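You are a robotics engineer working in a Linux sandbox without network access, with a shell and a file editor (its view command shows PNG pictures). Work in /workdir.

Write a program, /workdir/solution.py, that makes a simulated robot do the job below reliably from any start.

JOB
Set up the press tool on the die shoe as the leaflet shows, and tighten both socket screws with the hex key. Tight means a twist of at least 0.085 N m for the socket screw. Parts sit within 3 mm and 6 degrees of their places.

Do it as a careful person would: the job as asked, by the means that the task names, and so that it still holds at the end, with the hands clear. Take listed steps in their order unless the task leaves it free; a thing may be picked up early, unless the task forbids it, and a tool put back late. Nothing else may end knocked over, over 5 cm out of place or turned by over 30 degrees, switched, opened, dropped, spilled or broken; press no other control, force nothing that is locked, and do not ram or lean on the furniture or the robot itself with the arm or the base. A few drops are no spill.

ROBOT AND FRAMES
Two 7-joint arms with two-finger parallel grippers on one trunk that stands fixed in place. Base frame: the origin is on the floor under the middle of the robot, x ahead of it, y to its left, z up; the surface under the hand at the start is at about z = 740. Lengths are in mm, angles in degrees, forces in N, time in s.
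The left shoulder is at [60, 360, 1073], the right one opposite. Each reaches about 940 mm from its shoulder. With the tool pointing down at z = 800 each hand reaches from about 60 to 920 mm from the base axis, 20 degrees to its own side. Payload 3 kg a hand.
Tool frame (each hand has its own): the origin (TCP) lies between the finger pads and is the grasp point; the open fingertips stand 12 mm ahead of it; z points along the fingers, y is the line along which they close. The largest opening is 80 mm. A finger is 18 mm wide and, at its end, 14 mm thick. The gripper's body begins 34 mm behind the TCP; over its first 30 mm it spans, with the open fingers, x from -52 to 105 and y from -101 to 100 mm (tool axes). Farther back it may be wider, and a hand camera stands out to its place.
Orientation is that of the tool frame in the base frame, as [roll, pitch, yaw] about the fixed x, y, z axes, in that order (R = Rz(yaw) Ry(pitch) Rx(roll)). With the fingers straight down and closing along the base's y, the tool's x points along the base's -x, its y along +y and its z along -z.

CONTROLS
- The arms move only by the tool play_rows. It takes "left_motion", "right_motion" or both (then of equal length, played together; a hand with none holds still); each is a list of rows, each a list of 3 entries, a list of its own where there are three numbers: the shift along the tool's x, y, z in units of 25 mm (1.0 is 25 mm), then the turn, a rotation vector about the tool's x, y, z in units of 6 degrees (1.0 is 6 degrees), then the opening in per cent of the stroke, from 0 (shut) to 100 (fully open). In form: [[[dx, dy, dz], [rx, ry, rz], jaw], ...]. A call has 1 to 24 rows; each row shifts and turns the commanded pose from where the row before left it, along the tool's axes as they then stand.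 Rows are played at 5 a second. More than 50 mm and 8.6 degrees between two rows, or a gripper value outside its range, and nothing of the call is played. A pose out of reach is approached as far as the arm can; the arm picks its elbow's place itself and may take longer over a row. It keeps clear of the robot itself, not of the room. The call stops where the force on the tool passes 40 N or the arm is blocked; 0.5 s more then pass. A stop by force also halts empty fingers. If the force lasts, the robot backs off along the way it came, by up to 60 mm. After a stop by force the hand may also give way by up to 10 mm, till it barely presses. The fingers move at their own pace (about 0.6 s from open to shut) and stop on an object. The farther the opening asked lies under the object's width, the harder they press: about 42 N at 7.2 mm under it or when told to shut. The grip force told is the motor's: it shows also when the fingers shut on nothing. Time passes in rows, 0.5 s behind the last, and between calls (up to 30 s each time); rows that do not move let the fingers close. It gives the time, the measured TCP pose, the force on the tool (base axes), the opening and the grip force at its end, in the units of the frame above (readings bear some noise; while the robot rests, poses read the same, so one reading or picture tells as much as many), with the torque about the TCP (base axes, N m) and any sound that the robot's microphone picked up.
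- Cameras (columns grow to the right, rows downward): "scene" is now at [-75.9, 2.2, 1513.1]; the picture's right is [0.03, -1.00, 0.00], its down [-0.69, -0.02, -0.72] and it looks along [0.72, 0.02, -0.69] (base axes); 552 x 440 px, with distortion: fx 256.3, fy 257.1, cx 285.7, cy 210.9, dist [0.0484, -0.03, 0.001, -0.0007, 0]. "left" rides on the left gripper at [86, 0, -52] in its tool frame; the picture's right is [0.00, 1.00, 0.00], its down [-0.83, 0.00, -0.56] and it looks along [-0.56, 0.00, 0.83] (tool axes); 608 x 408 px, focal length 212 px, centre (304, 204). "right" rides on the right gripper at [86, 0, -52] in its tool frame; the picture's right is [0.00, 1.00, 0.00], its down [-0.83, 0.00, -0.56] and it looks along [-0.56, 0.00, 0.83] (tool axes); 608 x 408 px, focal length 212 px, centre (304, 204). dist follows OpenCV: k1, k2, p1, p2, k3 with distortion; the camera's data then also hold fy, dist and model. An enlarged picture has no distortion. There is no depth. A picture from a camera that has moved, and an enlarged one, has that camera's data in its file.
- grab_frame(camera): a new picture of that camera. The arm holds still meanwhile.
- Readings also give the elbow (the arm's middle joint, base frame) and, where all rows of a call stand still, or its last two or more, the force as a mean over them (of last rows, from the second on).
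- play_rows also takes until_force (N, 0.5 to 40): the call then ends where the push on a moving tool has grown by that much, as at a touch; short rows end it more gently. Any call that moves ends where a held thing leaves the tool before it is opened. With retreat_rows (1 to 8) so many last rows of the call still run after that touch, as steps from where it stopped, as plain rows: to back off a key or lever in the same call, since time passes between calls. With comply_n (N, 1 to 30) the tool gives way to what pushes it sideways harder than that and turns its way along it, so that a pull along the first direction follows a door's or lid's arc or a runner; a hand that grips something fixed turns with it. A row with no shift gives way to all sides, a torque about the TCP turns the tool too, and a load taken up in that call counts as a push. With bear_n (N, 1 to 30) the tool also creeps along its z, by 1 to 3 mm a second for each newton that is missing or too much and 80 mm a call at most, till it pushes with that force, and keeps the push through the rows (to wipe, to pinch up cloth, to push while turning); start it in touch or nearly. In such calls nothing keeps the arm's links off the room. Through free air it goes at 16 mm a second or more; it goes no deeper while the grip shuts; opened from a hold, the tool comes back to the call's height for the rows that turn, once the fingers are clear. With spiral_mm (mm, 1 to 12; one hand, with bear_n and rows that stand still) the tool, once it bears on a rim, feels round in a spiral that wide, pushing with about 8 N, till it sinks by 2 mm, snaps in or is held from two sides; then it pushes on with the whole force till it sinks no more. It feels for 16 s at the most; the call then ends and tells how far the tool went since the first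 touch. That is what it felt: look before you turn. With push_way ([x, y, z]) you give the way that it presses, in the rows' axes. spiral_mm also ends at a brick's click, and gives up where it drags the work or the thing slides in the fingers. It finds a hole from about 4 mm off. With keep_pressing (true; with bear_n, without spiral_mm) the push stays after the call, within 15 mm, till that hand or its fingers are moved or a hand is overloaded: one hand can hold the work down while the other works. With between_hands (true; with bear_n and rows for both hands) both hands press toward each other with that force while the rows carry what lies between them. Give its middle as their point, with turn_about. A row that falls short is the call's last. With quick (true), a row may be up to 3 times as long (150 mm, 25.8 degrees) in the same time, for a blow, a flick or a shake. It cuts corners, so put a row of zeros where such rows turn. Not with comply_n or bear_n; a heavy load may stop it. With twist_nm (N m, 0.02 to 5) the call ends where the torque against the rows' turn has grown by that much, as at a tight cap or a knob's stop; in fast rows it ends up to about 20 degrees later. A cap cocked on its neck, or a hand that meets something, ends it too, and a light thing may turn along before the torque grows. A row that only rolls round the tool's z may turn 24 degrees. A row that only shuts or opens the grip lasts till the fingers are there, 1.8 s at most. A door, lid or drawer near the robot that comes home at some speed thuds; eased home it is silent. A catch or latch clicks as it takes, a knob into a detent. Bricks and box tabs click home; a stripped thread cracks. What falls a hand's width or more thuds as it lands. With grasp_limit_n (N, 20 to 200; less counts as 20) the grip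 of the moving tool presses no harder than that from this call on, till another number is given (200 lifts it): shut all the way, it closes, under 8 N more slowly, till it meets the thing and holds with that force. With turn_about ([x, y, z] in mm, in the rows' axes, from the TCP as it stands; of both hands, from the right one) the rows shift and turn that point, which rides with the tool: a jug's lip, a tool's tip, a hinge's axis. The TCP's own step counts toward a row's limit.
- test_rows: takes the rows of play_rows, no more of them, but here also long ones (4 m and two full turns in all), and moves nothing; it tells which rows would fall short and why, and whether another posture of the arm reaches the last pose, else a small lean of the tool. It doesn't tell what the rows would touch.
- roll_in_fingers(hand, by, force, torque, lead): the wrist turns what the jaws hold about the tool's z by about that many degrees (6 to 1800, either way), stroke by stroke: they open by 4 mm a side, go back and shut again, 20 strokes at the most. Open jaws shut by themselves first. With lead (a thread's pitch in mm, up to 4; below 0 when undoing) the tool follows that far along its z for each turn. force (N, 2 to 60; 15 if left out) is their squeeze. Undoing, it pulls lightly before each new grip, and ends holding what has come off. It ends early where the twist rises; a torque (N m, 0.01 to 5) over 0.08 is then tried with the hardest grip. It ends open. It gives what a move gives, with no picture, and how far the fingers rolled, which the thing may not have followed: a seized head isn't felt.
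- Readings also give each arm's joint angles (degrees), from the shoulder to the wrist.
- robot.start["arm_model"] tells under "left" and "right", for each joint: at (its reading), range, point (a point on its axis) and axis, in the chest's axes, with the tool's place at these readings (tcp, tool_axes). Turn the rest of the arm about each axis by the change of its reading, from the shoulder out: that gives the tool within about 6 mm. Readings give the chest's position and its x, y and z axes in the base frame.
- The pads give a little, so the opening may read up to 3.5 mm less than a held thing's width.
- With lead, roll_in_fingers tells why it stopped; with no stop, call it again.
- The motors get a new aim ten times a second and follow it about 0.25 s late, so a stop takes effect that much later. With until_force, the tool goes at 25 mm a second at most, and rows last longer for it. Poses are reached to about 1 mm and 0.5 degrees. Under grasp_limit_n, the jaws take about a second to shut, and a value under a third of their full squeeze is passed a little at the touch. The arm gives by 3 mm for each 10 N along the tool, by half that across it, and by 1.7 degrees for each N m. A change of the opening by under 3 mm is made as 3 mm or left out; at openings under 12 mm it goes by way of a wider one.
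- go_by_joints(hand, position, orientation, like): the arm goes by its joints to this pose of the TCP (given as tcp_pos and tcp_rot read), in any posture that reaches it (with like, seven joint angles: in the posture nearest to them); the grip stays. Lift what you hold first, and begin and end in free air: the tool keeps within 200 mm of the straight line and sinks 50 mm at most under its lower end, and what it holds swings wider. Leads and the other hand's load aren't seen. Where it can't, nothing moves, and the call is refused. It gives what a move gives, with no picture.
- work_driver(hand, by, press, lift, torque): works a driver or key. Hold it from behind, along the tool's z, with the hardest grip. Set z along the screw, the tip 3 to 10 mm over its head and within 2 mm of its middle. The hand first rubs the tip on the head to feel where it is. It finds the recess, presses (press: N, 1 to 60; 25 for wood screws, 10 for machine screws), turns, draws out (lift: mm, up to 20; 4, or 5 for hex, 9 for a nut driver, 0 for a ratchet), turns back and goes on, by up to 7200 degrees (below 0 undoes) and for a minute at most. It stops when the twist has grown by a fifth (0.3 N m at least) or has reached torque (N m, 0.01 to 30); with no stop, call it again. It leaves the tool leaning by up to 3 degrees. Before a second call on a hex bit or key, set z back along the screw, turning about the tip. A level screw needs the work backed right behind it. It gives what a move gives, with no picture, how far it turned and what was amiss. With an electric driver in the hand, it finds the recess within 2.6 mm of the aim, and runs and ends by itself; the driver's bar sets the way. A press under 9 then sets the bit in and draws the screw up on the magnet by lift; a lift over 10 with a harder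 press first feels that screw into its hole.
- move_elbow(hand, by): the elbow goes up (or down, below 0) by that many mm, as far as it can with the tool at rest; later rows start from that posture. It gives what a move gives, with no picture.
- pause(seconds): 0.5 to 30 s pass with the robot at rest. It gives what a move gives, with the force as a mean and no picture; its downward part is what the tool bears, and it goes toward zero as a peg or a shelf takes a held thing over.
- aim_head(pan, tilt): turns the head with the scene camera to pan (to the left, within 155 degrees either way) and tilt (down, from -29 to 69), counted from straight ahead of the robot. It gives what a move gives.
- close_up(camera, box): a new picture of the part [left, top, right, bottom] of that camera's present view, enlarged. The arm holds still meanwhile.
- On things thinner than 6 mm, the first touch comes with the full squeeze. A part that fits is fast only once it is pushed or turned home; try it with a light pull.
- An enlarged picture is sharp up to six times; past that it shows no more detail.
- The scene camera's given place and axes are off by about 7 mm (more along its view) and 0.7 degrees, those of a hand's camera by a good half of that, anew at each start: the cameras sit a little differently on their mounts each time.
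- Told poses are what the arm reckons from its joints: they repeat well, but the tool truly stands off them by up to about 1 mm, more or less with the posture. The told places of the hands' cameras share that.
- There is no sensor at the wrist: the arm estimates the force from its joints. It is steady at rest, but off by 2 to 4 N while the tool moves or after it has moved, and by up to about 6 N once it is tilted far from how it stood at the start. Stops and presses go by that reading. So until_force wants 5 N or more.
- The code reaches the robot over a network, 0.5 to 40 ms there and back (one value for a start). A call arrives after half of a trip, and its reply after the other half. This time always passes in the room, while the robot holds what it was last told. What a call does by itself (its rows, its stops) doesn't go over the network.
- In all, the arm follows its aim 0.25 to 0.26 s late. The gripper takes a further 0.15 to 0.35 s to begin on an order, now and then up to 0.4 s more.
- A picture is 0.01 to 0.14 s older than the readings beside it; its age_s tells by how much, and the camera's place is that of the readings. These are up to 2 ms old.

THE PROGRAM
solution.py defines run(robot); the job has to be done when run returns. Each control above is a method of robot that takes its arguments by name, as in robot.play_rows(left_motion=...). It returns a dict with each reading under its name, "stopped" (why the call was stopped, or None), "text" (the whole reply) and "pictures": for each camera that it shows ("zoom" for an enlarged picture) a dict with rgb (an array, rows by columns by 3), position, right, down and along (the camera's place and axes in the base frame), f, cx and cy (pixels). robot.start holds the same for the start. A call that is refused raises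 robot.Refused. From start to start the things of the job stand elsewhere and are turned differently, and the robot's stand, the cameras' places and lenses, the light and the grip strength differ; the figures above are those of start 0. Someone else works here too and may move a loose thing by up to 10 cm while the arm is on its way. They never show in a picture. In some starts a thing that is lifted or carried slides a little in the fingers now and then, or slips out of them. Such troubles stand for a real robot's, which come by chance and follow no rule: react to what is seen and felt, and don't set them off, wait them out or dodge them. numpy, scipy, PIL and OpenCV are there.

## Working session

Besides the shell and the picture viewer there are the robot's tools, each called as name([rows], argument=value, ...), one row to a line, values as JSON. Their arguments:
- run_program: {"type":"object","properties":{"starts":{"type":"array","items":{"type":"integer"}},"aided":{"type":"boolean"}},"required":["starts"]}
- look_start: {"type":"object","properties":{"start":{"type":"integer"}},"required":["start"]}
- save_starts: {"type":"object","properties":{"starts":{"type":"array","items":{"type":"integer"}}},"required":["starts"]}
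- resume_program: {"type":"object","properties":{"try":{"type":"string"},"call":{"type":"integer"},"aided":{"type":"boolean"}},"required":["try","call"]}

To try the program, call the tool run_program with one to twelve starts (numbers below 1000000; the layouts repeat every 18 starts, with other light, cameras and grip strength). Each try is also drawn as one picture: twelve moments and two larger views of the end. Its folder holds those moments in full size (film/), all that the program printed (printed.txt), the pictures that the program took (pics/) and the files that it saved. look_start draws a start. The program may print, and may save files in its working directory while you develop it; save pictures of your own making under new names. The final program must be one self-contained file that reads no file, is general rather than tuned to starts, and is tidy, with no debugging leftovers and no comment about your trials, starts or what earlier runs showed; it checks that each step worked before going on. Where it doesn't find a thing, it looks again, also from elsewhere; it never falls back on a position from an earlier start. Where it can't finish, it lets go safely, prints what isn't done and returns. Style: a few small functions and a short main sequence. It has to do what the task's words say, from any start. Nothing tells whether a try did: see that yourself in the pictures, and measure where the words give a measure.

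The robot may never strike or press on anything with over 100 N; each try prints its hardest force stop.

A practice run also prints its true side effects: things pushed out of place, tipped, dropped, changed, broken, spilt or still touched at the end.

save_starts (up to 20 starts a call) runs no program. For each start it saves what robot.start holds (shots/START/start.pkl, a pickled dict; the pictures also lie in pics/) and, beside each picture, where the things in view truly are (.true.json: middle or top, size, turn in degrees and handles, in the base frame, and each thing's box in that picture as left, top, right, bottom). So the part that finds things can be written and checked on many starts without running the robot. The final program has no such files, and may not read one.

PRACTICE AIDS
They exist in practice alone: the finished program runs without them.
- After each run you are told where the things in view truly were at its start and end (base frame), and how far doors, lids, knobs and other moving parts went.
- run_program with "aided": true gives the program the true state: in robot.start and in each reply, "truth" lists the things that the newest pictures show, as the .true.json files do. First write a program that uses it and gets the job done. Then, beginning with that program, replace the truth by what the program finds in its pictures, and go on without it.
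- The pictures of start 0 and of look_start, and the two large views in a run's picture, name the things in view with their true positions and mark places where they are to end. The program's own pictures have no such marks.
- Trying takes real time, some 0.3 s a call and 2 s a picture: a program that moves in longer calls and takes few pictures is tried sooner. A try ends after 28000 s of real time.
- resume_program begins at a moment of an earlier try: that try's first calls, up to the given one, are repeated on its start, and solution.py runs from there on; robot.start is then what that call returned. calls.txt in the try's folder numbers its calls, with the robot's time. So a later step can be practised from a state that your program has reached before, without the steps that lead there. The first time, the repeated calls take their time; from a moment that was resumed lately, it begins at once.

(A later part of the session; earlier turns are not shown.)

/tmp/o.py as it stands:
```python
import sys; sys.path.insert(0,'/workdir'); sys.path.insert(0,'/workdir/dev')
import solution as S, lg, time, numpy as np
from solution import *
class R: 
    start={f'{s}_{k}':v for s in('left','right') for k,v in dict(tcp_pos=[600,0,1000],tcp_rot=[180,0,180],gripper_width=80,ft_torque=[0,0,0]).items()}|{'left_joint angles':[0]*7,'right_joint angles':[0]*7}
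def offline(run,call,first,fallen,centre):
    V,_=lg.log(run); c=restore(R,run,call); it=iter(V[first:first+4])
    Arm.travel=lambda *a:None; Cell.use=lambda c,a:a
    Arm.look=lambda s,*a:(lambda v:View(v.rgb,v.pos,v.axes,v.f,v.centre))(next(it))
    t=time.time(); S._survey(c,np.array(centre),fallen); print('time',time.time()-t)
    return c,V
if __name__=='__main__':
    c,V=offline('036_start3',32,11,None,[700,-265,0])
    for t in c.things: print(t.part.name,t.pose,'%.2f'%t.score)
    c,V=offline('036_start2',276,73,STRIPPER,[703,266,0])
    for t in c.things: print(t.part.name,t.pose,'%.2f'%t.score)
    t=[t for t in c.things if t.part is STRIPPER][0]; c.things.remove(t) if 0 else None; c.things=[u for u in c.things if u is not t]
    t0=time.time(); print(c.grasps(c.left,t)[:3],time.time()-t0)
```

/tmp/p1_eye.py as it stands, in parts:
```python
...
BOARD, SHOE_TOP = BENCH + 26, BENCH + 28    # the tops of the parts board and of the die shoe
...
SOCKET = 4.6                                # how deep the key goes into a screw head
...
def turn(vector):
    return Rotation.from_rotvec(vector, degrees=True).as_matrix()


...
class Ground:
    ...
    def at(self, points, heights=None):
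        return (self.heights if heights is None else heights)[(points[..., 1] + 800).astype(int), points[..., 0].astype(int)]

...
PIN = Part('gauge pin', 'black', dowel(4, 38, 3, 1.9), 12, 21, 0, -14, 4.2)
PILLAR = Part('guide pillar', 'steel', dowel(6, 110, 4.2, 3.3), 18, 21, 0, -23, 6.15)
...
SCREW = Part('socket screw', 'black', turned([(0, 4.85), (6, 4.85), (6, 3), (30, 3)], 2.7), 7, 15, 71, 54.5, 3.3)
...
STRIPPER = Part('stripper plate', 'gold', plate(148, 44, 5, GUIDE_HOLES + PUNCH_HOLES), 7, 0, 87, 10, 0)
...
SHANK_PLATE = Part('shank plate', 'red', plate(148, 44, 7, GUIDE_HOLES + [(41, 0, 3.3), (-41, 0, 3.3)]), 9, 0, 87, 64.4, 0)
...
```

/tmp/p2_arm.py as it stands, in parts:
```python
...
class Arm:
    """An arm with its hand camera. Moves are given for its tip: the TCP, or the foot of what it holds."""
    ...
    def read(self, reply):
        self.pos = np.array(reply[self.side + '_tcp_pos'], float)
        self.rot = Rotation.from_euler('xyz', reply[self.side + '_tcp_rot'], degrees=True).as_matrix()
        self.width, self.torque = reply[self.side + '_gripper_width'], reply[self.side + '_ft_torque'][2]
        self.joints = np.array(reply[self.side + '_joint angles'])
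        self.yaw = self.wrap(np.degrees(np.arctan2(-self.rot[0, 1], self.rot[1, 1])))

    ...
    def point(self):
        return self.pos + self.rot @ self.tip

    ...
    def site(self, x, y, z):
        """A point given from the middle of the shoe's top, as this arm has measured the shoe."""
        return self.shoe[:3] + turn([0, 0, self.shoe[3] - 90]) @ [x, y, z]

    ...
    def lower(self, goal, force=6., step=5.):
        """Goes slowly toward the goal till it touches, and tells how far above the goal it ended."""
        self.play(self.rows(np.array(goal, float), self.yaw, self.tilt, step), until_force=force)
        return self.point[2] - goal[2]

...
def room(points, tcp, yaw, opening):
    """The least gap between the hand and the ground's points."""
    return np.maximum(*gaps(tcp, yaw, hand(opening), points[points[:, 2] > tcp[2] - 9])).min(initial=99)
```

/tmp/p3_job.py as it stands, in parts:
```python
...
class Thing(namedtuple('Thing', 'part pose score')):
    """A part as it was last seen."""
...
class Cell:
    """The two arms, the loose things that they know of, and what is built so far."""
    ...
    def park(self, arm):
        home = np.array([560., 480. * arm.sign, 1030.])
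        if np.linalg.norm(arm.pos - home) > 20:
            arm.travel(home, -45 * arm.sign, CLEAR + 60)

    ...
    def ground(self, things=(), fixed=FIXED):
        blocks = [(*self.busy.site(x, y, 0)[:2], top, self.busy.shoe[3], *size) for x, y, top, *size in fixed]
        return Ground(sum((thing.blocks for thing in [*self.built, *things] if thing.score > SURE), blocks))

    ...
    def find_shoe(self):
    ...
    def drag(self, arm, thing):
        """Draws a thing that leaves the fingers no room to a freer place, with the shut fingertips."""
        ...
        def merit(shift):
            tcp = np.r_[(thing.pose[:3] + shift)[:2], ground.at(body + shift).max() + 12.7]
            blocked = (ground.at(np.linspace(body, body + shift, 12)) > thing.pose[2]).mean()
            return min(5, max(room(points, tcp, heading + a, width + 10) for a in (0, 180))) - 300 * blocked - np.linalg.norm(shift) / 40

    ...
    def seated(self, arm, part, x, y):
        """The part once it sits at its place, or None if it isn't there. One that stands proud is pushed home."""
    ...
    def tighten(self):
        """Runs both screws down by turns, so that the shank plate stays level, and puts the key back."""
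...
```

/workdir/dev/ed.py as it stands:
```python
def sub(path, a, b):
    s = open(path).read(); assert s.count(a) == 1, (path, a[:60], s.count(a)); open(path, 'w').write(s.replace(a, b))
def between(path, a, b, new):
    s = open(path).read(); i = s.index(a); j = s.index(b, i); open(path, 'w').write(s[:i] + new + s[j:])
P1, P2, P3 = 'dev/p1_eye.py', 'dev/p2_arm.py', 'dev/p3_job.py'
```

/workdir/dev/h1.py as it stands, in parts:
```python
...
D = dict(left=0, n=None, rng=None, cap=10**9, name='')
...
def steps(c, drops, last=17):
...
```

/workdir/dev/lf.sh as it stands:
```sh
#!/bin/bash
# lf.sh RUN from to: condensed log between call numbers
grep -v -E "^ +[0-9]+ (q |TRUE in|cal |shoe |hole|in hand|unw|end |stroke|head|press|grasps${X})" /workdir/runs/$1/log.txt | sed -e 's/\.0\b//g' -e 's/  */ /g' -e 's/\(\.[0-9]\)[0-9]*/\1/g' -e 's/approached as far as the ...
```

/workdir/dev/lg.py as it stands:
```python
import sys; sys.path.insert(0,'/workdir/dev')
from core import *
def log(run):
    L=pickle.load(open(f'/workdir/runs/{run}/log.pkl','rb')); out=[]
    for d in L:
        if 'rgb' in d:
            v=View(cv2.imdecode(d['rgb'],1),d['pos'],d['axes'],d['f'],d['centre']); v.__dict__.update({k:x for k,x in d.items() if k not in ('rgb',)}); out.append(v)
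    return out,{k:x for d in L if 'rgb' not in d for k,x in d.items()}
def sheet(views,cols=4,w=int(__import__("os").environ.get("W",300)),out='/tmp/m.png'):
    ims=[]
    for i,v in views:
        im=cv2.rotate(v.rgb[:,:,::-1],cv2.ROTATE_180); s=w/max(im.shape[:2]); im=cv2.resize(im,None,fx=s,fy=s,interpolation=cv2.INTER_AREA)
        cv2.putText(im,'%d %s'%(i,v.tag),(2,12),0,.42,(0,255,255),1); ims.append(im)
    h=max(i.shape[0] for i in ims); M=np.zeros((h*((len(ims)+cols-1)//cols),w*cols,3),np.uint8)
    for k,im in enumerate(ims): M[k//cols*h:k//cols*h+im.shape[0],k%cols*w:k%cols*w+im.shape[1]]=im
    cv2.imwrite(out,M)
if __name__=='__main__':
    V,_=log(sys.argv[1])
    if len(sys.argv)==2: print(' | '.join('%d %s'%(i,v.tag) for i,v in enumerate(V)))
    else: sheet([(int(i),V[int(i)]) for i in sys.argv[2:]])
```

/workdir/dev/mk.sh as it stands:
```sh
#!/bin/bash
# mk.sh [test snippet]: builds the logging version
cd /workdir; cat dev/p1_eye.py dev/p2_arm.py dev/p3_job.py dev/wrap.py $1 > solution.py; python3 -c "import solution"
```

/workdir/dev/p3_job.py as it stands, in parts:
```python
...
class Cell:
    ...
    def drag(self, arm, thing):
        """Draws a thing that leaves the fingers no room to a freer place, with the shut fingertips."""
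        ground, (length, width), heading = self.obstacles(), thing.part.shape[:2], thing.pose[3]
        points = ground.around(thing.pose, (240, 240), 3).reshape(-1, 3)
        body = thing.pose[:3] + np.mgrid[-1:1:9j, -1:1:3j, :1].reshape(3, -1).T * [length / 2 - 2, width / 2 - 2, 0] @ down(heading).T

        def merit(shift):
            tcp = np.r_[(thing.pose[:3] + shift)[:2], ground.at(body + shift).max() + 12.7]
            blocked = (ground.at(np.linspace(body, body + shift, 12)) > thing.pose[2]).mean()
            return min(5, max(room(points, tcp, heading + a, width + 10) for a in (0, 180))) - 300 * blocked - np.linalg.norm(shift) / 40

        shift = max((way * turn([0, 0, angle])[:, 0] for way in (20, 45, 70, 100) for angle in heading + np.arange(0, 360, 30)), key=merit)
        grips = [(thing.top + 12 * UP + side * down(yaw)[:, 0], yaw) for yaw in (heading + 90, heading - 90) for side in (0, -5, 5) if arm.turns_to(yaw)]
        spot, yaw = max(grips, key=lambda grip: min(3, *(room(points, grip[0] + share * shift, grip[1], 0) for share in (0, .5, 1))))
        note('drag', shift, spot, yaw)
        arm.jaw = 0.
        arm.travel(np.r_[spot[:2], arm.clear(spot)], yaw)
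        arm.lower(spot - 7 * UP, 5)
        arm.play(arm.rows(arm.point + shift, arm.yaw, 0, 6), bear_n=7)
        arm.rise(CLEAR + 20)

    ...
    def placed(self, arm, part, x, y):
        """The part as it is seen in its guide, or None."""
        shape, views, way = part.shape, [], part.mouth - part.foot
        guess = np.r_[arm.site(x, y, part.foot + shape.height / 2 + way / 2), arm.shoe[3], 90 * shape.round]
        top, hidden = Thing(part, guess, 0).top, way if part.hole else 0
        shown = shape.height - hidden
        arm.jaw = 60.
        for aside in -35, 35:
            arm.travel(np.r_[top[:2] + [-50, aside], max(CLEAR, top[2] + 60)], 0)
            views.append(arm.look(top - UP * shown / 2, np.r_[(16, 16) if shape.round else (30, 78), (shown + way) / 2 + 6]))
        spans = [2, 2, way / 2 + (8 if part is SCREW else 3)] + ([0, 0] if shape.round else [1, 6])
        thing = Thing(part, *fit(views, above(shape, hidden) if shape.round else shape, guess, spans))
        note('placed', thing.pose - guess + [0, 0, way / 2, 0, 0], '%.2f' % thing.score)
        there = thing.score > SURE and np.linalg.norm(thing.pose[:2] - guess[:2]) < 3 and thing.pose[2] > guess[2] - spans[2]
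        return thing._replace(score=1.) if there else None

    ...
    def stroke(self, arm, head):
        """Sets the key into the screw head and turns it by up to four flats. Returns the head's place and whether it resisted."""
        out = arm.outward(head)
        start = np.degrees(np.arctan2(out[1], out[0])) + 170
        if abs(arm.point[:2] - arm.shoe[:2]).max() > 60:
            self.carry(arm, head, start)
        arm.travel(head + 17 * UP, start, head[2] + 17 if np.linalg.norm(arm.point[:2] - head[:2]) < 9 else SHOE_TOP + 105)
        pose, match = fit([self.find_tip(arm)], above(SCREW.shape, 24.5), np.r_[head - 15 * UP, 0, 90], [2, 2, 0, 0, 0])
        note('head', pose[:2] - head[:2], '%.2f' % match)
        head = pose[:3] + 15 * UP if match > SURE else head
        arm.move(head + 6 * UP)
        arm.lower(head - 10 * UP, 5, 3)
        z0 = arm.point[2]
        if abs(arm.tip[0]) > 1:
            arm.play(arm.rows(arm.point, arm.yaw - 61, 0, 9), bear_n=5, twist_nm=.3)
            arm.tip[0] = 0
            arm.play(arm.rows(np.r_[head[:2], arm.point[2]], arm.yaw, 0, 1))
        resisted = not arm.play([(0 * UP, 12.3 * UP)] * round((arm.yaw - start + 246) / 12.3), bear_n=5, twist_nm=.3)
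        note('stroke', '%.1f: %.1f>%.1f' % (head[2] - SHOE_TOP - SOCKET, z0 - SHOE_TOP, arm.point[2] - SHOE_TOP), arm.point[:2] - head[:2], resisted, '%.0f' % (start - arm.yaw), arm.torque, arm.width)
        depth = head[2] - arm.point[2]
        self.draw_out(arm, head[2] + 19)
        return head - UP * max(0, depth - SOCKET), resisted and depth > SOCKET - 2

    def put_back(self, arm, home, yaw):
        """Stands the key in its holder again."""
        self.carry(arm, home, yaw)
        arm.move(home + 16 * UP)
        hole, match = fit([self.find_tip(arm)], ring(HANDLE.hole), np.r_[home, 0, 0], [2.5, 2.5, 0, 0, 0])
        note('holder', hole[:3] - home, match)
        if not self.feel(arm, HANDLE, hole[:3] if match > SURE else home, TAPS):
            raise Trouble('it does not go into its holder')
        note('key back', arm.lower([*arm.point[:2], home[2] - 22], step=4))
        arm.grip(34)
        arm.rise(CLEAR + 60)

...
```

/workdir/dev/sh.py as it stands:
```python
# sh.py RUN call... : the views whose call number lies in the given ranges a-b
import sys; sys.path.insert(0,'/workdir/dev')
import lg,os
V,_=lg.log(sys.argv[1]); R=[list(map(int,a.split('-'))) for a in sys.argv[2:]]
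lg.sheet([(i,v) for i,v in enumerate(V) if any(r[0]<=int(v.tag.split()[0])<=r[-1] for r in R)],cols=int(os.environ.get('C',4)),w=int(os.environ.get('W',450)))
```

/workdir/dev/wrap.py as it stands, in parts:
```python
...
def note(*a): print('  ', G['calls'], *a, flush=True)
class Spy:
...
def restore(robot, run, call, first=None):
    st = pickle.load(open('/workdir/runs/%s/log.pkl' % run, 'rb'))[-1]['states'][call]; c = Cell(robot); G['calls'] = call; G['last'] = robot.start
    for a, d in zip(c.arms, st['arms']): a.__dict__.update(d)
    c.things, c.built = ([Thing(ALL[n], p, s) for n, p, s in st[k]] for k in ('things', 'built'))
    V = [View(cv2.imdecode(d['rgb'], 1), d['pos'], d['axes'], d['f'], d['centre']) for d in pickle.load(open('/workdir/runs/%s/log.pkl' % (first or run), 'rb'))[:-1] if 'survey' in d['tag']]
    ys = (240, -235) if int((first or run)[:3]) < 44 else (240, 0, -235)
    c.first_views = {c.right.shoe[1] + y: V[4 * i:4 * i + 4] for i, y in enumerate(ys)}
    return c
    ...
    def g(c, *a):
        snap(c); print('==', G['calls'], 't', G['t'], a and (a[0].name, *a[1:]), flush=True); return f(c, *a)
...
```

```bash
cd /workdir; cat > /tmp/edit1.py <<'EOF'
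exec(open('dev/ed.py').read())
between(P3, "        def merit(shift):", "        grips = [(thing.top + 12", '''        def merit(shift):
            spot = thing.pose[:3] + shift
            tcp = np.r_[spot[:2], ground.at(body + shift).max() + 12.7]
            space = max(room(points, tcp, heading + angle, width + 10) for angle in (0, 180))
            blocked = (ground.at(np.linspace(body, body + shift, 12)) > thing.pose[2]).mean()
            return 2 * min(4, space) - 2000 * blocked - np.linalg.norm(shift) / 30 - np.linalg.norm(spot - arm.site(-130, 0, 0)) / 12

        shift = max((way * turn([0, 0, angle])[:, 0] for way in (20, 45, 70, 100) for angle in heading + np.arange(0, 360, 15)), key=merit)
''')
sub(P3, "spans = [2, 2, way / 2 + (8 if part is SCREW else 3)]", "spans = [2, 2, way / 2 + (10 if part is SCREW else 3)]")
sub(P3, "np.linalg.norm(thing.pose[:2] - guess[:2]) < 3 and", "np.linalg.norm(thing.pose[:2] - guess[:2]) < 3 + (part is SCREW) and")
sub(P3, "        note('key back', arm.lower([*arm.point[:2], home[2] - 22], step=4))\n", "        arm.lower([*arm.point[:2], home[2] - 22], step=4)\n        note('key back', arm.point - home)\n")
sub(P3, "        z0 = arm.point[2]\n", "")
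sub(P3, "'%.1f: %.1f>%.1f' % (head[2] - SHOE_TOP - SOCKET, z0 - SHOE_TOP, arm.point[2] - SHOE_TOP)", "'%.1f>%.1f' % (head[2] - SHOE_TOP - SOCKET, arm.point[2] - SHOE_TOP)")
EOF
python3 /tmp/edit1.py; dev/mk.sh dev/t0.py
cat > /tmp/d.py <<'EOF'
exec(open('/tmp/g.py').read().split("if __name__")[0])
V,ex=lg.log('043_start10')
c=restore(R,'043_start10',min(ex['states']))
S.note=lambda *a:print('    ',*a)
Arm.lower=Arm.play=Arm.rise=lambda *a,**k:0; Arm.rows=lambda *a:0
a=c.right
def t(name,part,x,y,z,yaw):
    print(name); t0=time.time(); c.drag(a,Thing(part,np.r_[a.site(x,y,0)[:2],z,yaw,0],1.)); print('     %.1fs'%(time.time()-t0))
t('pillar gap',PILLAR,0,-112,746,0)
t('pillar gap 2',PILLAR,-90,-130,746,0)
t('pillar front wall',PILLAR,-68,0,746,90)
t('pin wall',PIN,-65,20,744,90)
t('pin gap',PIN,20,-106,744,0)
t('pin board wall',PIN,-120,-135,744,0)
t('plate on shoe',STRIPPER,-35,0,770.5,90)
t('plate on bench',STRIPPER,-84,0,742.5,90)
t('plate between rests',STRIPPER,-78,240,752.5,90)
EOF
python3 /tmp/d.py
```

```text
pillar gap
     drag [-19.32  -5.18   0.  ] [ 637.98 -192.05  764.  ] 90.0
     0.1s
pillar gap 2
     drag [-70.71  70.71   0.  ] [ 547.93 -204.79  764.  ] -90.0
     0.1s
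pillar front wall
     drag [-45.   0.   0.] [565.31 -79.85 764.  ] 180.0
     0.1s
pin wall
     drag [-43.47 -11.65   0.  ] [568.36 -59.86 760.  ] 0.0
     0.1s
pin gap
     drag [-43.47 -11.65   0.  ] [ 658.   -186.11  760.  ] 90.0
     0.1s
pin board wall
     drag [  0. 100.   0.] [ 517.91 -209.7   760.  ] -90.0
     0.1s
plate on shoe
     drag [-100.    0.    0.] [603.31 -79.95 785.  ] 180.0
     0.1s
plate on bench
     drag [-45.   0.   0.] [554.31 -79.81 757.  ] 180.0
     0.1s
plate between rests
     drag [  0. 100.   0.] [561.01 160.18 767.  ] 180.0
     0.1s
```

```bash
cd /workdir; tail -12 dev/t18.py; cp dev/h1.py dev/t18.py; cat >> dev/t18.py <<'EOF'
SEED = 5
def job(robot):
    c = Cell(robot); c.find_shoe(); steps(c, lambda p: 1); D['left'] = 0; D['cap'] = 10**9; c.tighten()
    print('FINAL', bool(c.seated(c.right, SHANK_PLATE, 0, 0)))
    for a in c.arms: c.park(a)
EOF
dev/mk.sh dev/t18.py
```

```text
        D['left'] = drops(step[0]); D['cap'] = G['calls'] + 70 + 220 * D['left']
        try: c.install(*step)
        except (Failure, Trouble) as e:
            print('FAILED', step[0].name, e); D['cap'] = 10**9; c.let_go(); c.lost = None
            if step[0] in (PILLAR, SPRING, PUNCH_PLATE, SHANK_PLATE, SCREW): raise
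            c.built.append(Thing(step[0], np.array([0, 0, 0, 0, 90.]), 0))
SEED = 0
SEED = 1
def job(robot):
    c = Cell(robot); c.find_shoe(); steps(c, lambda p: 1)
    D['left'] = 0; D['cap'] = 10**9
    c.tighten(); print('seated', c.seated(c.right, SHANK_PLATE, 0, 0))
```

run_program(starts=[17,4], aided=true)

```text
start 17: the program ran to its end; ended at 3050 s after 1494 calls; force stops 1, the hardest at 40 N; side effects: none; picture: runs/044_start17/film.png
truly, at the start (base frame, mm): large die button middle [605.0, -158.0, 778.0], turned -90.0 degrees; large punch middle [661.0, -208.0, 771.0], turned -90.0 degrees; small die button middle [699.0, -193.0, 778.0], turned 134.0 degrees; small punch middle [661.0, -98.0, 771.0], turned -90.0 degrees; small die button middle [763.0, -179.0, 778.0], turned -3.0 degrees; small punch middle [661.0, -153.0, 771.0], turned -90.0 degrees; guide pillar middle [817.0, -153.0, 800.0], turned -90.0 degrees; gauge pin middle [583.0, -263.0, 764.0], turned -90.0 degrees; die spring middle [792.0, -93.0, 781.0], turned 9.0 degrees; guide pillar middle [817.0, -208.0, 800.0], turned -90.0 degrees; die spring middle [616.0, -111.0, 781.0], turned -175.0 degrees; stripper plate middle [703.0, 310.0, 764.0], turned -90.0 degrees; punch plate middle [618.0, 310.0, 767.0], turned -90.0 degrees; shank plate middle [788.0, 310.0, 778.0], turned -90.0 degrees; socket screw middle [739.0, -208.0, 766.0], turned -90.0 degrees; socket screw middle [739.0, -263.0, 766.0], turned -90.0 degrees
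truly, at the end (base frame, mm): large die button middle [738.0, 70.0, 766.0], turned -89.0 degrees; large punch middle [739.0, 70.0, 806.0], turned -117.0 degrees; small die button middle [738.0, 96.0, 766.0], turned -11.0 degrees; small punch middle [801.0, 91.0, 745.0], turned 170.0 degrees; small die button middle [738.0, 44.0, 766.0], turned -135.0 degrees; small punch middle [739.0, 96.0, 806.0], turned -90.0 degrees; guide pillar middle [739.0, 12.0, 800.0], turned -101.0 degrees; gauge pin middle [576.0, -266.0, 780.0], turned -89.0 degrees; die spring middle [739.0, 12.0, 798.0], turned -69.0 degrees; guide pillar middle [738.0, 128.0, 800.0], turned -146.0 degrees; die spring middle [738.0, 128.0, 798.0], turned -169.0 degrees; stripper plate middle [738.0, 71.0, 781.0], turned -89.0 degrees; punch plate middle [739.0, 70.0, 818.0], turned -90.0 degrees; shank plate middle [740.0, 70.0, 848.0], turned -89.0 degrees; socket screw middle [739.0, 30.0, 830.0], turned -158.0 degrees; socket screw middle [739.0, 112.0, 830.0], turned 56.0 degrees
small die button: HARNESS drop; looking again
small die button: HARNESS drop; looking again
gauge pin: HARNESS drop; looking again
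FAILED gauge pin the gauge pin is not in sight
guide pillar: HARNESS drop; looking again
guide pillar: HARNESS drop; looking again
die spring: HARNESS drop; looking again
punch plate: HARNESS drop; looking again
small punch: HARNESS drop; looking again
small punch: HARNESS drop; looking again
FAILED small punch the small punch is not in sight
large punch: HARNESS drop; looking again
shank plate: HARNESS drop; looking again
socket screw: HARNESS drop; looking again
socket screw: HARNESS drop; looking again
FINAL True
END 1494 3049.6 {'play_rows': 3278, 'close_up': 218, 'go_by_joints': 1} 3885

start 4: the program ran to its end; ended at 2485 s after 915 calls; force stops 2, the hardest at 40 N; side effects: pt pillar0 on the floor; picture: runs/044_start4/film.png
truly, at the start (base frame, mm): large die button middle [443.0, -333.0, 778.0], turned -13.0 degrees; large punch middle [511.0, -358.0, 771.0], turned -90.0 degrees; small die button middle [584.0, -241.0, 778.0], turned 180.0 degrees; small punch middle [511.0, -248.0, 771.0], turned -90.0 degrees; small die button middle [550.0, -386.0, 778.0], turned -50.0 degrees; small punch middle [511.0, -303.0, 771.0], turned -90.0 degrees; guide pillar middle [667.0, -303.0, 800.0], turned -90.0 degrees; gauge pin middle [433.0, -413.0, 764.0], turned -90.0 degrees; die spring middle [630.0, -267.0, 781.0], turned 94.0 degrees; guide pillar middle [667.0, -358.0, 800.0], turned -90.0 degrees; gauge pin middle [511.0, -413.0, 764.0], turned -90.0 degrees; die spring middle [621.0, -361.0, 781.0], turned 95.0 degrees; stripper plate middle [553.0, 160.0, 764.0], turned -90.0 degrees; punch plate middle [468.0, 160.0, 767.0], turned -90.0 degrees; shank plate middle [638.0, 160.0, 778.0], turned -90.0 degrees;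 socket screw middle [589.0, -358.0, 766.0], turned -90.0 degrees
truly, at the end (base frame, mm): large die button middle [588.0, -80.0, 766.0], turned -13.0 degrees; large punch middle [511.0, -358.0, 771.0], turned -90.0 degrees; small die button middle [588.0, -54.0, 766.0], turned 11.0 degrees; small punch middle [511.0, -248.0, 771.0], turned -90.0 degrees; small die button middle [588.0, -106.0, 766.0], turned -172.0 degrees; small punch middle [511.0, -303.0, 771.0], turned -90.0 degrees; guide pillar middle [251.0, -82.0, 6.0], turned -5.0 degrees; gauge pin middle [-46.0, -200.0, 50.0], turned 35.0 degrees; die spring middle [630.0, -267.0, 781.0], turned 94.0 degrees; guide pillar middle [588.0, -22.0, 800.0], turned -90.0 degrees; gauge pin middle [628.0, -35.0, 773.0], turned 180.0 degrees; die spring middle [621.0, -361.0, 781.0], turned 95.0 degrees; stripper plate middle [553.0, 161.0, 764.0], turned -90.0 degrees; punch plate middle [468.0, 160.0, 767.0], turned -90.0 degrees; shank plate middle [638.0, 160.0, 778.0], turned -90.0 degrees; socket screw middle [589.0, -358.0, 766.0], turned -90.0 degrees
small die button: HARNESS drop; looking again
small die button: HARNESS drop; looking again
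gauge pin: HARNESS drop; looking again
gauge pin: the fingers did not get the gauge pin; looking again
FAILED gauge pin the gauge pin is not in sight
guide pillar: HARNESS drop; looking again
guide pillar: the fingers meet something beside the guide pillar; looking again
guide pillar: the fingers meet something beside the guide pillar; looking again
guide pillar: the fingers meet something beside the guide pillar; looking again
FAILED guide pillar the guide pillar is not in sight
Traceback (most recent call last):
<run_path>.Failure: the guide pillar is not in sight
END 915 2485.2 {'play_rows': 1536, 'close_up': 167, 'go_by_joints': 27} 2845
```

```bash
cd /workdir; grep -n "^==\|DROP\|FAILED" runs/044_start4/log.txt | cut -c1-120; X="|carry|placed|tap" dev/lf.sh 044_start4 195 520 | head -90
```

```text
11:== 61 t 138.8 ('small die button', 0, 26)
21:   71 DROP [ 482.78 -160.88  783.09]
57:== 150 t 351.7 ('small die button', 0, -26)
65:   162 DROP [ 493.8  -148.43  775.01]
106:== 244 t 559.7 ('large die button', 0, 0)
128:== 286 t 627.2 ('gauge pin', 40, 45)
137:   296 DROP [ 540.15 -134.78  787.21]
179:== 362 t 774.8 ('gauge pin', 40, -45)
249:FAILED gauge pin the gauge pin is not in sight
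250:== 523 t 1177.3 ('guide pillar', 0, 58)
258:   542 DROP [588.16 -21.69 784.28]
305:== 629 t 1421.1 ('guide pillar', 0, -58)
416:FAILED guide pillar the guide pillar is not in sight
 197 survey [445.9 -78.8 791. ] [([446, -74, 750, 182, 0], 0.3), ([586, -106, 782, 295, -84], 0.2)] 19
 197 TRUTH {(446, -74, 749, -90, 90), (588, -54, 766, 11, 0)}
 203 inspect [445.8 -74.1 750.2 182.1 0.1] [('small die button', [446.1, -74.1, 748, 179.8, 0], 0.4)]
 203 grasp right [452.6 -74.0 752.7 ] 179.7 31
 206 short 0.5
 218 inspect [437.6 -79.2 928. 0. 90. ] [('small die button', [438.3, -78.5, 928.2, 0, 90], 0.5)]
 218 grasp left [438.3 -78.5 944.6] -90 31
 220 short 0.3
== 244 t 559.7 ('large die button', 0, 0)
 252 inspect [ 443.5 -332.3 779.5 0. 90. ] [('large die button', [443.1, -332.9, 777.6, 0, 90], 0.6)]
 252 grasp right [ 443.1 -332.9 794.1] 90 36
 254 short 0.1
== 286 t 627.2 ('gauge pin', 40, 45)
 291 inspect [ 432.7 -412.1 764.8 0. 90. ] [('gauge pin', [432.6, -413.4, 764.2, 0, 90], 0.6), ('socket screw', [433.5, -413.8, 766.4, 0, 90], 0.1)]
 291 grasp right [ 432.6 -413.4 783.2] 90 22
 293 short -0.5
 296 DROP [ 540.1 -134.7 787.2]
gauge pin: HARNESS drop; looking again
 307 survey [ 540.3 -134.8 791. ] [([510, -412, 765, 0, 90], 0.5), ([589, -358, 765, 0, 90], 0.4), ([588, -412, 764, 0, 90], 0.4), ([510, -154, 746, 57, 1], 0.5), ([624, -46, 783, -113, 49],
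 307 TRUTH {(511, -413, 764, -90, 0), (511, -154, 744, -33, 90)}
 311 inspect [ 510.4 -154.2 745.8 57.2 0.6] [('gauge pin', [510.3, -154.8, 744, 237.4, 0], 0.6)]
 311 grasp right [ 502.1 -152.2 752.7 ] 522.4 42.7
 314 short -0.4
gauge pin: the fingers did not get the gauge pin; looking again
 327 survey [ 502.6 -152.2 791. ] [([510, -412, 765, 0, 90], 0.5), ([589, -358, 765, 0, 90], 0.4), ([588, -412, 764, 0, 90], 0.4), ([618, -41, 781, 27, -48], 0.2), ([352, -91, 746, 272, 4], 
 327 TRUTH {(-46, -200, 50, 35, 90), (511, -413, 764, -90, 0)}
 334 inspect [ 510.4 -412.4 764.8 0. 90. ] [('gauge pin', [510.8, -412.6, 763.2, 0, 90], 0.6), ('socket screw', [509.9, -412.4, 765.1, 0, 90], 0.2)]
 334 grasp right [ 510.7 -412.5 782.2] 90 22
 336 short -0.3
== 362 t 774.8 ('gauge pin', 40, -45)
 367 inspect [ 588.5 -358. 764.7 0. 90. ] [('gauge pin', [588.6, -357.9, 761.4, 0, 90], 0.2), ('socket screw', [589.1, -358.3, 764.7, 0, 90], 0.4)]
 376 survey [ 548.5 -314.8 791. ] [([618, -41, 781, 27, -48], 0.2), ([352, -91, 746, 272, 4], 0.2), ([589, -358, 764, 0, 90], 0.4)] 16
 376 TRUTH {(628, -35, 773, 180, 0), (-46, -200, 50, 35, 90)}
 382 inspect [ 588.5 -358.0 764.4 0. 90. ] [('gauge pin', [589.9, -357.8, 762, 0, 90], 0.2), ('socket screw', [588.7, -358.2, 765.2, 0, 90], 0.4)]
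 388 inspect [617.8 -41.0 780.6 27.1 -48.0] [('gauge pin', [615.7, -42, 783.1, 383.4, 0], 0.0)]
 393 inspect [352.4 -91.4 746.3 271.6 3.5 ] [('gauge pin', [350.1, -94.4, 741.3, 269.8, 0], 0.1)]
 403 survey [549.6 -79.8 791. ] [([623, -117, 785, 117, 56], 0.2)] 15
 403 TRUTH {(628, -35, 773, 180, 0), (-46, -200, 50, 35, 90)}
 411 inspect [ 622.7 -117.1 784.6 116.9 55.6] [('gauge pin', [625.1, -125.3, 775.7, 123.2, 0], 0.1)]
 422 survey [550.7 160.1 791. ] [] 14
 422 TRUTH {(628, -35, 773, 180, 0), (-46, -200, 50, 35, 90)}
 432 survey [ 407.0 -209.1 791. ] [] 14
 432 TRUTH {(628, -35, 773, 180, 0), (-46, -200, 50, 35, 90)}
 441 survey [408.2 50.8 791. ] [([578, -65, 775, 280, -14], 0.2), ([259, 72, 757, 0, 90], 0.2)] 16
 441 TRUTH {(628, -35, 773, 180, 0), (-46, -200, 50, 35, 90)}
 447 inspect [577.7 -65.3 774.8 280.4 -13.8] [('gauge pin', [576.9, -69.8, 772, 462.7, 0], 0.0)]
 455 inspect [258.9 72.0 757.4 0. 90. ] [('gauge pin', [252.6, 75.8, 757.5, 0, 90], 0.0), ('socket screw', [251.5, 73.8, 766.5, 0, 90], 0.0)]
 466 survey [ 405.7 -469.1 791. ] [([585, -537, 740, 179, 1], 0.2)] 15
 466 TRUTH {(628, -35, 773, 180, 0), (-46, -200, 50, 35, 90)}
 470 inspect [ 584.5 -536.5 740.5 178.8 1.1] [('gauge pin', [583.5, -536.7, 741, 359.9, 0], 0.1)]
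 481 survey [507.9 -19.6 791. ] [([622, -116, 780, 300, -50], 0.2)] 16
 481 TRUTH {(628, -35, 773, 180, 0), (-46, -200, 50, 35, 90)}
 487 inspect [ 621.8 -116.2 780.3 299.5 -49.5] [('gauge pin', [625.9, -120.8, 779.2, 299.9, -66.9], 0.1)]
 495 survey [ 506.6 -279.6 791. ] [([587, -412, 765, 0, 90], 0.4), ([588, -358, 765, 0, 90], 0.4)] 15
 495 TRUTH {(628, -35, 773, 180, 0), (-46, -200, 50, 35, 90)}
 502 inspect [ 587.4 -412.2 764.8 0. 90. ] [('gauge pin', [588.2, -413, 761.5, 0, 90], 0.2), ('socket screw', [588.5, -413.1, 765.2, 0, 90], 0.4)]
 508 inspect [ 587.9 -357.9 764.6 0. 90. ] [('gauge pin', [588, -357.7, 762.4, 0, 90], 0.2), ('socket screw', [588.3, -358.1, 765.8, 0, 90], 0.4)]
 518 survey [509.0 220.3 791. ] [([352, 122, 745, 269, -5], 0.2)] 15
 518 TRUTH {(628, -35, 773, 180, 0), (-46, -200, 50, 35, 90)}
```

```bash
cd /workdir; X="|carry|placed|tap" dev/lf.sh 044_start4 629 760 | head -60; grep -n "carry" runs/044_start4/log.txt | tail -2
```

```text
== 629 t 1421.1 ('guide pillar', 0, -58)
 633 inspect [303.4 -68.9 792.0 0. 90. ] [('guide pillar', [306.8, -72.8, 789, 0, 90], 0.0)]
 642 survey [ 548.5 -314.8 791. ] [([599, -177, 744, 360, -1], 0.4)] 12
 642 TRUTH {(251, -82, 6, -5, 90), (588, -22, 800, -90, 0)}
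 647 inspect [ 598.7 -176.9 743.5 360.2 -1.3] [('guide pillar', [596.5, -182.1, 744.8, 359.7, 0], 0.3)]
 647 grasp right [ 603. -182.0 752.7 ] 359.6 26
 649 short 27.2
 650 grasp right [ 590. -182.0 752.7 ] 359.6 26
 652 short 27.3
 653 grasp right [ 563. -181.8 752.7 ] 359.6 26
 655 short 32.4
 656 grasp right [ 603. -182.0 752.7 ] 359.6 16
 658 short 27.3
 659 drag [-31.9 -31.6 0. ] [ 596.5 -182.0 762.8] 269.6
guide pillar: the fingers meet something beside the guide pillar; looking again
 674 survey [ 567.2 -210.8 791. ] [] 11
 674 TRUTH {(251, -82, 6, -5, 90), (588, -22, 800, -90, 0)}
 683 survey [ 548.5 -314.8 791. ] [] 11
 683 TRUTH {(251, -82, 6, -5, 90), (588, -22, 800, -90, 0)}
 692 survey [549.6 -79.8 791. ] [] 11
 692 TRUTH {(251, -82, 6, -5, 90), (588, -22, 800, -90, 0)}
 702 survey [550.7 160.1 791. ] [] 11
 702 TRUTH {(251, -82, 6, -5, 90), (588, -22, 800, -90, 0)}
 711 survey [ 407.0 -209.1 791. ] [([536, -164, 768, 89, -1], 0.3)] 12
 711 TRUTH {(251, -82, 6, -5, 90), (588, -22, 800, -90, 0)}
 715 inspect [ 536.4 -164.4 767.9 89.2 -1.0] [('guide pillar', [536.4, -163.3, 767.6, 450.1, 0], 0.2)]
 726 survey [408.2 50.8 791. ] [] 11
 726 TRUTH {(251, -82, 6, -5, 90), (588, -22, 800, -90, 0)}
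 737 survey [ 405.7 -469.1 791. ] [] 11
 737 TRUTH {(251, -82, 6, -5, 90), (588, -22, 800, -90, 0)}
 746 survey [507.9 -19.6 791. ] [([335, 24, 794, 0, 90], 0.2)] 12
 746 TRUTH {(251, -82, 6, -5, 90), (588, -22, 800, -90, 0)}
 752 inspect [335.4 23.8 793.8 0. 90. ] [('guide pillar', [338, 22.8, 792.6, 0, 90], 0.0)]
256:   536 carry [[667.0, -304.0], [540.0, -270.0], [482.0, -132.0], [488.0, -22.0], [588.0, -22.0]] [9, 18, 40, 40, 40, 40, 32, 24, 19, 41, 41, 41, 67, 59, 51, 43, 35, 27, 19, 11, 9, 9, 9, 9, 9, 15, 37, 37, 9, 9, 9, 9]
297:   610 carry [[667.0, -359.0], [544.0, -263.0], [499.0, -200.0], [488.0, -22.0], [588.0, -22.0]] [17, 39, 39, 39, 31, 23, 15, 9, 9, 19, 41, 41, 41, 41, 67, 59, 51, 43, 35, 27, 19, 11, 9, 9, 9, 9, 15, 37, 37, 9, 9, 9, 9]
```

```bash
cd /workdir; grep -n "^==\|DROP\|FAILED" runs/044_start17/log.txt | cut -c1-120 | awk -F: '{printf "%s | ", $2} END {print ""}'
```

```text
== 62 t 137.8 ('small die button', 0, 26) |    90 DROP [673.47  96.26 777.27] | == 162 t 342.7 ('small die button', 0, -26) |    174 DROP [672.63  27.43 777.6 ] | == 248 t 532.0 ('large die button', 0, 0) | == 275 t 574.3 ('gauge pin', 40, 45) |    287 DROP [ 584.98 -264.44  774.61] | == 341 t 695.9 ('gauge pin', 40, -45) | FAILED gauge pin the gauge pin is not in sight | == 507 t 1086.9 ('guide pillar', 0, 58) |    519 DROP [613.56  -4.9  763.75] | == 584 t 1260.4 ('guide pillar', 0, -58) |    598 DROP [ 758.56 -136.78  836.95] | == 631 t 1355.0 ('stripper plate', 0, 0) | == 656 t 1395.9 ('die spring', 0, 58) | == 679 t 1430.8 ('die spring', 0, -58) |    692 DROP [737.7   12.17 864.32] | == 798 t 1682.2 ('punch plate', 0, 0) |    811 DROP [737.88  69.94 871.91] | == 817 t 1713.2 ('small punch', 0, 26) |    826 DROP [ 660.9  -152.81  774.94] | == 866 t 1801.0 ('small punch',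 0, -26) |    882 DROP [738.6   44.6  838.88] | FAILED small punch the small punch is not in sight | == 1005 t 2103.2 ('large punch', 0, 0) |    1017 DROP [639.89 -66.91 775.2 ] | == 1053 t 2187.2 ('shank plate', 0, 0) |    1066 DROP [674.45  70.45 842.83] | == 1105 t 2278.7 ('socket screw', 0, 41) |    1123 DROP [738.94 111.24 854.95] | == 1130 t 2315.3 ('socket screw', 0, -41) |    1141 DROP [641.43  18.91 758.79] | == 1224 t 2503.2 () | 
```

```bash
cd /workdir; X="|carry|placed|tap" dev/lf.sh 044_start4 542 628 | head -40; echo; X="|carry|placed|tap" dev/lf.sh 044_start17 275 420 | head -50;  X="|carry|placed|tap" dev/lf.sh 044_start17 866 930 | head -30
```

```text
 542 DROP [588.1 -21.6 784.2]
guide pillar: HARNESS drop; looking again
 556 survey [567.6 -21.8 791. ] [([666, -359, 801, 0, 90], 0.5), ([568, -2, 775, 70, 0], 0.4), ([491, 120, 754, 270, 1], 0.3)] 15
 556 TRUTH {(667, -358, 800, -90, 0), (569, -2, 774, -19, 90)}
 560 inspect [567.9 -2.3 775.2 70.0 0.3] [('guide pillar', [569, -2.5, 774, 71.3, 0], 0.6)]
 560 grasp right [568.9 -2.5 780.7 ] 71.2 26
 562 short 4.4
 563 grasp right [571.0 3.6 780.7 ] 71.2 26
 565 short 4.4
 566 grasp right [566.8 -8.6 780.7 ] 71.2 26
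 568 short 4.4
 569 grasp right [581.7 35.3 777.0] 71.2 26
 571 short 3.3
 572 drag [-89.6 -44.3 0. ] [568.9 -2.5 792.0] 161.2
guide pillar: the fingers meet something beside the guide pillar; looking again
 591 survey [479.5 -46.6 791. ] [([666, -359, 801, 0, 90], 0.5), ([491, 120, 754, 270, 1], 0.3), ([303, -69, 792, 0, 90], 0.2)] 15
 591 TRUTH {(251, -82, 6, -5, 90), (667, -358, 800, -90, 0)}
 597 inspect [491.3 119.7 754.4 270.4 0.8] [('guide pillar', [490.1, 125.5, 748.5, 450.2, 0], 0.1)]
 607 inspect [ 665.8 -358.5 800.7 0. 90. ] [('guide pillar', [666.7, -358.2, 800.2, 0, 90], 0.5)]
 607 grasp right [ 666.7 -358.1 849.1] 90 26
 609 short -0.4

== 275 t 574.3 ('gauge pin', 40, 45)
 283 inspect [ 583.9 -262.7 762.7 0. 90. ] [('gauge pin', [583.2, -262.4, 764, 0, 90], 0.7), ('socket screw', [584.1, -262.2, 765, 0, 90], 0.2)]
 283 grasp left [ 583.2 -262.3 783. ] 270 22
 285 short -0.4
 287 DROP [ 584.9 -264.4 774.6]
gauge pin: HARNESS drop; looking again
 301 survey [ 583.6 -262.8 791. ] [([662, -262, 763, 0, 90], 0.5), ([740, -262, 762, 0, 90], 0.4)] 15
 301 TRUTH {(576, -266, 780, -89, 29), (661, -263, 764, -90, 0)}
 306 inspect [ 662.3 -262.1 762.9 0. 90. ] [('gauge pin', [661.9, -262.2, 764.2, 0, 90], 0.7), ('socket screw', [662.9, -262.5, 766.7, 0, 90], 0.2)]
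 306 grasp right [ 661.9 -262.2 783.1] 90 22
 308 short 0.4
 313 set down [596.9 70.4 740.2]
 322 inspect [596.9 70.4 759.2 90. 90. ] [('gauge pin', [597.2, 69.9, 759.4, 0, 90], 0.6), ('socket screw', [598.1, 70.2, 760.3, 0, 90], 0.2)]
 322 grasp left [597.1 69.9 778.3] 270 22
 324 short 0
== 341 t 695.9 ('gauge pin', 40, -45)
 350 inspect [ 740.4 -261.9 762.4 0. 90. ] [('gauge pin', [740.6, -261.5, 762.7, 0, 90], 0.2), ('socket screw', [739.9, -262.4, 765.7, 0, 90], 0.4)]
 359 survey [ 701.1 -164.4 791. ] [([740, -207, 763, 0, 90], 0.5), ([573, -274, 766, 228, -6], 0.3), ([579, -265, 763, 0, 90], 0.2)] 17
 359 TRUTH {(778, 115, 773, -89, 0), (576, -266, 780, -89, 29)}
 363 inspect [ 573.4 -274.3 765.6 227.6 -5.6] [('gauge pin', [571.8, -271.1, 765.3, 576.7, 0], 0.1)]
 368 inspect [ 740.2 -207.1 762.7 0. 90. ] [('gauge pin', [739.7, -208.1, 763.5, 0, 90], 0.2), ('socket screw', [739.9, -207.2, 765.2, 0, 90], 0.4)]
 376 inspect [ 579.2 -264.8 762.5 0. 90. ] [('gauge pin', [583.6, -262.4, 760.8, 0, 90], 0.0), ('socket screw', [580.9, -260.2, 762.3, 0, 90], 0.0)]
 389 survey [700.5 70.5 791. ] [([775, 34, 782, 298, -56], 0.2)] 16
 389 TRUTH {(778, 115, 773, -89, 0), (576, -266, 780, -89, 29)}
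 392 SHORT , row 1 (row 1: the arm is stretched; short by 4 mm and 0 degrees)
 398 inspect [774.6 34.1 782.3 298.0 -55.8] [('gauge pin', [777, 28.4, 778.5, 480.4, 67.5], 0.3)]
 409 survey [699.9 310.5 791. ] [] 15
 409 TRUTH {(778, 115, 773, -89, 0), (576, -266, 780, -89, 29)}
 419 survey [558.9 -59.7 791. ] [([736, 60, 770, 294, 6], 0.2)] 16
 419 TRUTH {(778, 115, 773, -89, 0), (576, -266, 780, -89, 29)}
== 866 t 1801 ('small punch', 0, -26)
 874 inspect [661.8 -97.0 770.1 0. 90. ] [('small punch', [662, -97.1, 770.4, 0, 90], 0.4)]
 874 grasp right [662. -97.0 800.3] 90 27
 876 short 0.4
 882 DROP [738.6 44.6 838.8]
small punch: HARNESS drop; looking again
 896 survey [718.5 44.9 791. ] [([836, -275, 793, 0, 90], 0.2)] 8
 896 TRUTH {(739, 97, 806, -89, 0), (801, 91, 745, 170, 87)}
 902 inspect [ 836.2 -275.0 793.1 0. 90. ] [('small punch', [836.1, -268.6, 799.1, 0, 90], 0.0)]
 913 survey [ 701.1 -164.4 791. ] [] 7
 913 TRUTH {(739, 97, 806, -89, 0), (801, 91, 745, 170, 87)}
 922 survey [700.5 70.5 791. ] [] 7
 922 TRUTH {(739, 97, 806, -89, 0), (801, 91, 745, 170, 87)}
```

```bash
cd /workdir; for f in runs/0[2-4]*/log.txt; do n=$(grep -c "slipped" $f); e=$(grep -c "^==" $f); echo -n "$(basename $(dirname $f)):$n/$e "; done; echo; for f in runs/03[6-9]*/log.txt runs/04*/log.txt; do grep -B3 "slipped" $f | grep -v "^--" | sed -e 's/  */ /g' | cut -c1-170 | sed "s|^|$(basename $(dirname $f)) |"; done | grep -v " q \| short\| grasps" | head -70
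```

```text
020_start2:0/0 020_start3:0/0 023_start1:0/0 024_start1:0/14 025_start1:0/0 026_start1:0/18 026_start17:1/18 027_start1:0/0 028_start2:0/1 028_start3:0/2 028_start4:0/18 028_start5:0/18 028_start6:0/1 028_start7:0/2 029_start2:0/0 030_start2:0/0 031_start2:0/0 032_start4:0/0 033_start8:0/0 033_start9:0/0 034_start4:0/1 035_start4:0/1 036_start2:1/8 036_start3:0/18 036_start6:0/18 036_start7:3/12 036_start8:2/13 036_start9:0/18 037_start7:0/0 038_start3:0/7 038_start4:0/7 039_start2:4/18 039_start7:0/18 040_start0:1/18 040_start8:1/8 041_start7:1/3 042_start7:0/3 043_start10:1/7 043_start17:0/16 044_start17:0/18 044_start4:0/7 
036_start2  292 inspect [702.53 260.74 764.93 270.01 0. ] [('stripper plate', [702.7, 261.1, 765.1, 270.0, 0.0], 0.61)]
036_start2  292 grasp left [702.72 266.11 772.62] 270.03647325465437 58
036_start2  297 STOP stopped in row 6 (left hand): the held thing left the tool; the commanded pose is now the measured one 
036_start2 stripper plate: it slipped out of the fingers; looking again
036_start7  295 inspect [703.59 260.38 764.86 270.16 0. ] [('stripper plate', [703.6, 260.9, 764.9, 270.3, 0.1], 0.65)]
036_start7  295 grasp left [703.53 265.93 772.37] 270.2545170039979 58
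036_start7  301 STOP stopped in row 10 (left hand): the held thing left the tool; the commanded pose is now the measured one 
036_start7 stripper plate: it slipped out of the fingers; looking again
036_start7  409 inspect [576.18 91.38 743.43 243.64 0. ] [('stripper plate', [576.4, 91.1, 742.6, 424.0, -0.2], 0.69)]
036_start7  409 grasp left [578.54 95.61 750.06] 604.0019984818797 58
036_start7  416 STOP stopped in row 9 (left hand): the held thing left the tool; the commanded pose is now the measured one 
036_start7 stripper plate: it slipped out of the fingers; looking again
036_start7  478 inspect [618.72 260.07 767.04 270.24 0. ] [('punch plate', [618.8, 259.9, 766.7, 270.3, 0.5], 0.68)]
036_start7  478 grasp left [618.8 264.91 771.72] 270.28921772892727 58
036_start7  484 STOP stopped in row 8 (left hand): the held thing left the tool; the commanded pose is now the measured one 
036_start7 punch plate: it slipped out of the fingers; looking again
036_start8  384 inspect [ 610.69 -202.73 768.81 0. 90. ] [('small punch', [611.3, -202.4, 770.2, 0.0, 90.0], 0.54)]
036_start8  384 grasp right [ 611.3 -202.36 800.2 ] 90 27.0
036_start8  388 STOP stopped in row 5 (right hand): the held thing left the tool; the commanded pose is now the measured one 
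036_start8 small punch: it slipped out of the fingers; looking again
036_start8  412 inspect [ 610.69 -147.24 768.89 0. 90. ] [('small punch', [610.9, -148.1, 771.6, 0.0, 90.0], 0.43)]
036_start8  412 grasp right [ 610.86 -148.15 801.62] 65 27.0
036_start8  416 STOP stopped in row 6 (right hand): the held thing left the tool; the commanded pose is now the measured one 
036_start8 small punch: it slipped out of the fingers; looking again
039_start2  458 carry [[661.0, -148.0], [658.0, -78.0], [644.0, -52.0], [638.0, -6.0], [738.0, -6.0]] [11, 33, 81, 81, 9, 9, 9, 81, 81, 81, 73, 65, 71, 65, 65, 9, 9]
039_start2  460 STOP stopped in row 10 (right hand): the held thing left the tool; the commanded pose is now the measured one 
039_start2 small punch: it slipped out of the fingers; looking again
039_start2  520 carry [[588.0, 20.0], [608.0, 10.0], [628.0, -0.0], [638.0, -6.0], [738.0, -6.0]] [9, 9, 9, 12, 34, 34, 34, 37, 37, 49, 43, 65, 65, 65, 9, 9, 9]
039_start2  523 STOP stopped in row 12 (right hand): the held thing left the tool; the commanded pose is now the measured one 
039_start2 small punch: it slipped out of the fingers; looking again
039_start2  611 carry [[661.0, -258.0], [653.0, -168.0], [645.0, -71.0], [638.0, 20.0], [738.0, 20.0]] [9, 9, 9, 9, 9, 9, 9, 9, 9, 35, 35, 35, 27, 19, 11, 9, 9, 15, 37, 49, 71, 65, 
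039_start2  613 STOP stopped in row 22 (right hand): the held thing left the tool; the commanded pose is now the measured one 
039_start2 large punch: it slipped out of the fingers; looking again
039_start2  668 carry [[660.0, -5.0], [652.0, 4.0], [645.0, 12.0], [638.0, 21.0], [603.0, 21.0]] [38, 38, 38, 38, 38, 38, 45, 54, 76, 76, 76, 76, 68, 60, 52, 45, 45, 45]
039_start2  670 STOP stopped in row 10 (right hand): the held thing left the tool; the commanded pose is now the measured one 
039_start2 large punch: it slipped out of the fingers; looking again
040_start0  883 carry [[592.0, 14.0], [591.0, 13.0], [590.0, 13.0], [589.0, 13.0], [689.0, 13.0]] [17, 37, 59, 81, 75, 96, 96, 80, 9]
040_start0  885 STOP stopped in row 4 (left hand): the held thing left the tool; the commanded pose is now the measured one 
040_start0 die spring: it slipped out of the fingers; looking again
040_start8  581 carry [[539.0, 21.0], [558.0, 3.0], [571.0, -9.0], [588.0, -25.0], [728.0, -25.0]] [9, 9, 9, 9, 15, 37, 37, 9, 9, 9, 9, 9, 15, 15]
040_start8  586 TRUE in hand gauge pin [-1.3 -0.1 18.8] 3 w 7.0
040_start8  587 STOP stopped in row 8 (right hand): the held thing left the tool; the commanded pose is now the measured one 
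040_start8 gauge pin: it slipped out of the fingers; looking again
041_start7  721 carry [[651.0, -67.0], [597.0, -35.0], [595.0, -4.0], [589.0, 20.0], [589.0, 20.0]] [138, 138, 138, 138, 138, 130, 129, 129, 129, 121, 113, 113, 113, 105, 97]
041_start7  722 STOP stopped in row 11 (left hand): the held thing left the tool; the commanded pose is now the measured one 
041_start7 T it slipped out of the fingers
043_start10  368 carry [[566.0, -320.0], [566.0, -286.0], [523.0, -119.0], [496.0, -80.0], [496.0, -80.0]] [39, 9, 40, 40, 40, 40, 40, 66, 66, 58, 50, 42, 34, 26, 18, 10, 9]
043_start10  371 STOP stopped in row 5 (right hand): the held thing left the tool; the commanded pose is now the measured one 
043_start10 gauge pin: it slipped out of the fingers; looking again
```

```bash
cd /workdir; python3 dev/sh.py 044_start4 557-560; grep -n "" runs/044_start4/calls.txt | sed -n 561,564p | cut -c1-300
```

```text
561:561 1264.9 s play_rows
562:562 1270.0 s play_rows
563:563 1271.3 s play_rows
564:564 1272.2 s play_rows
```

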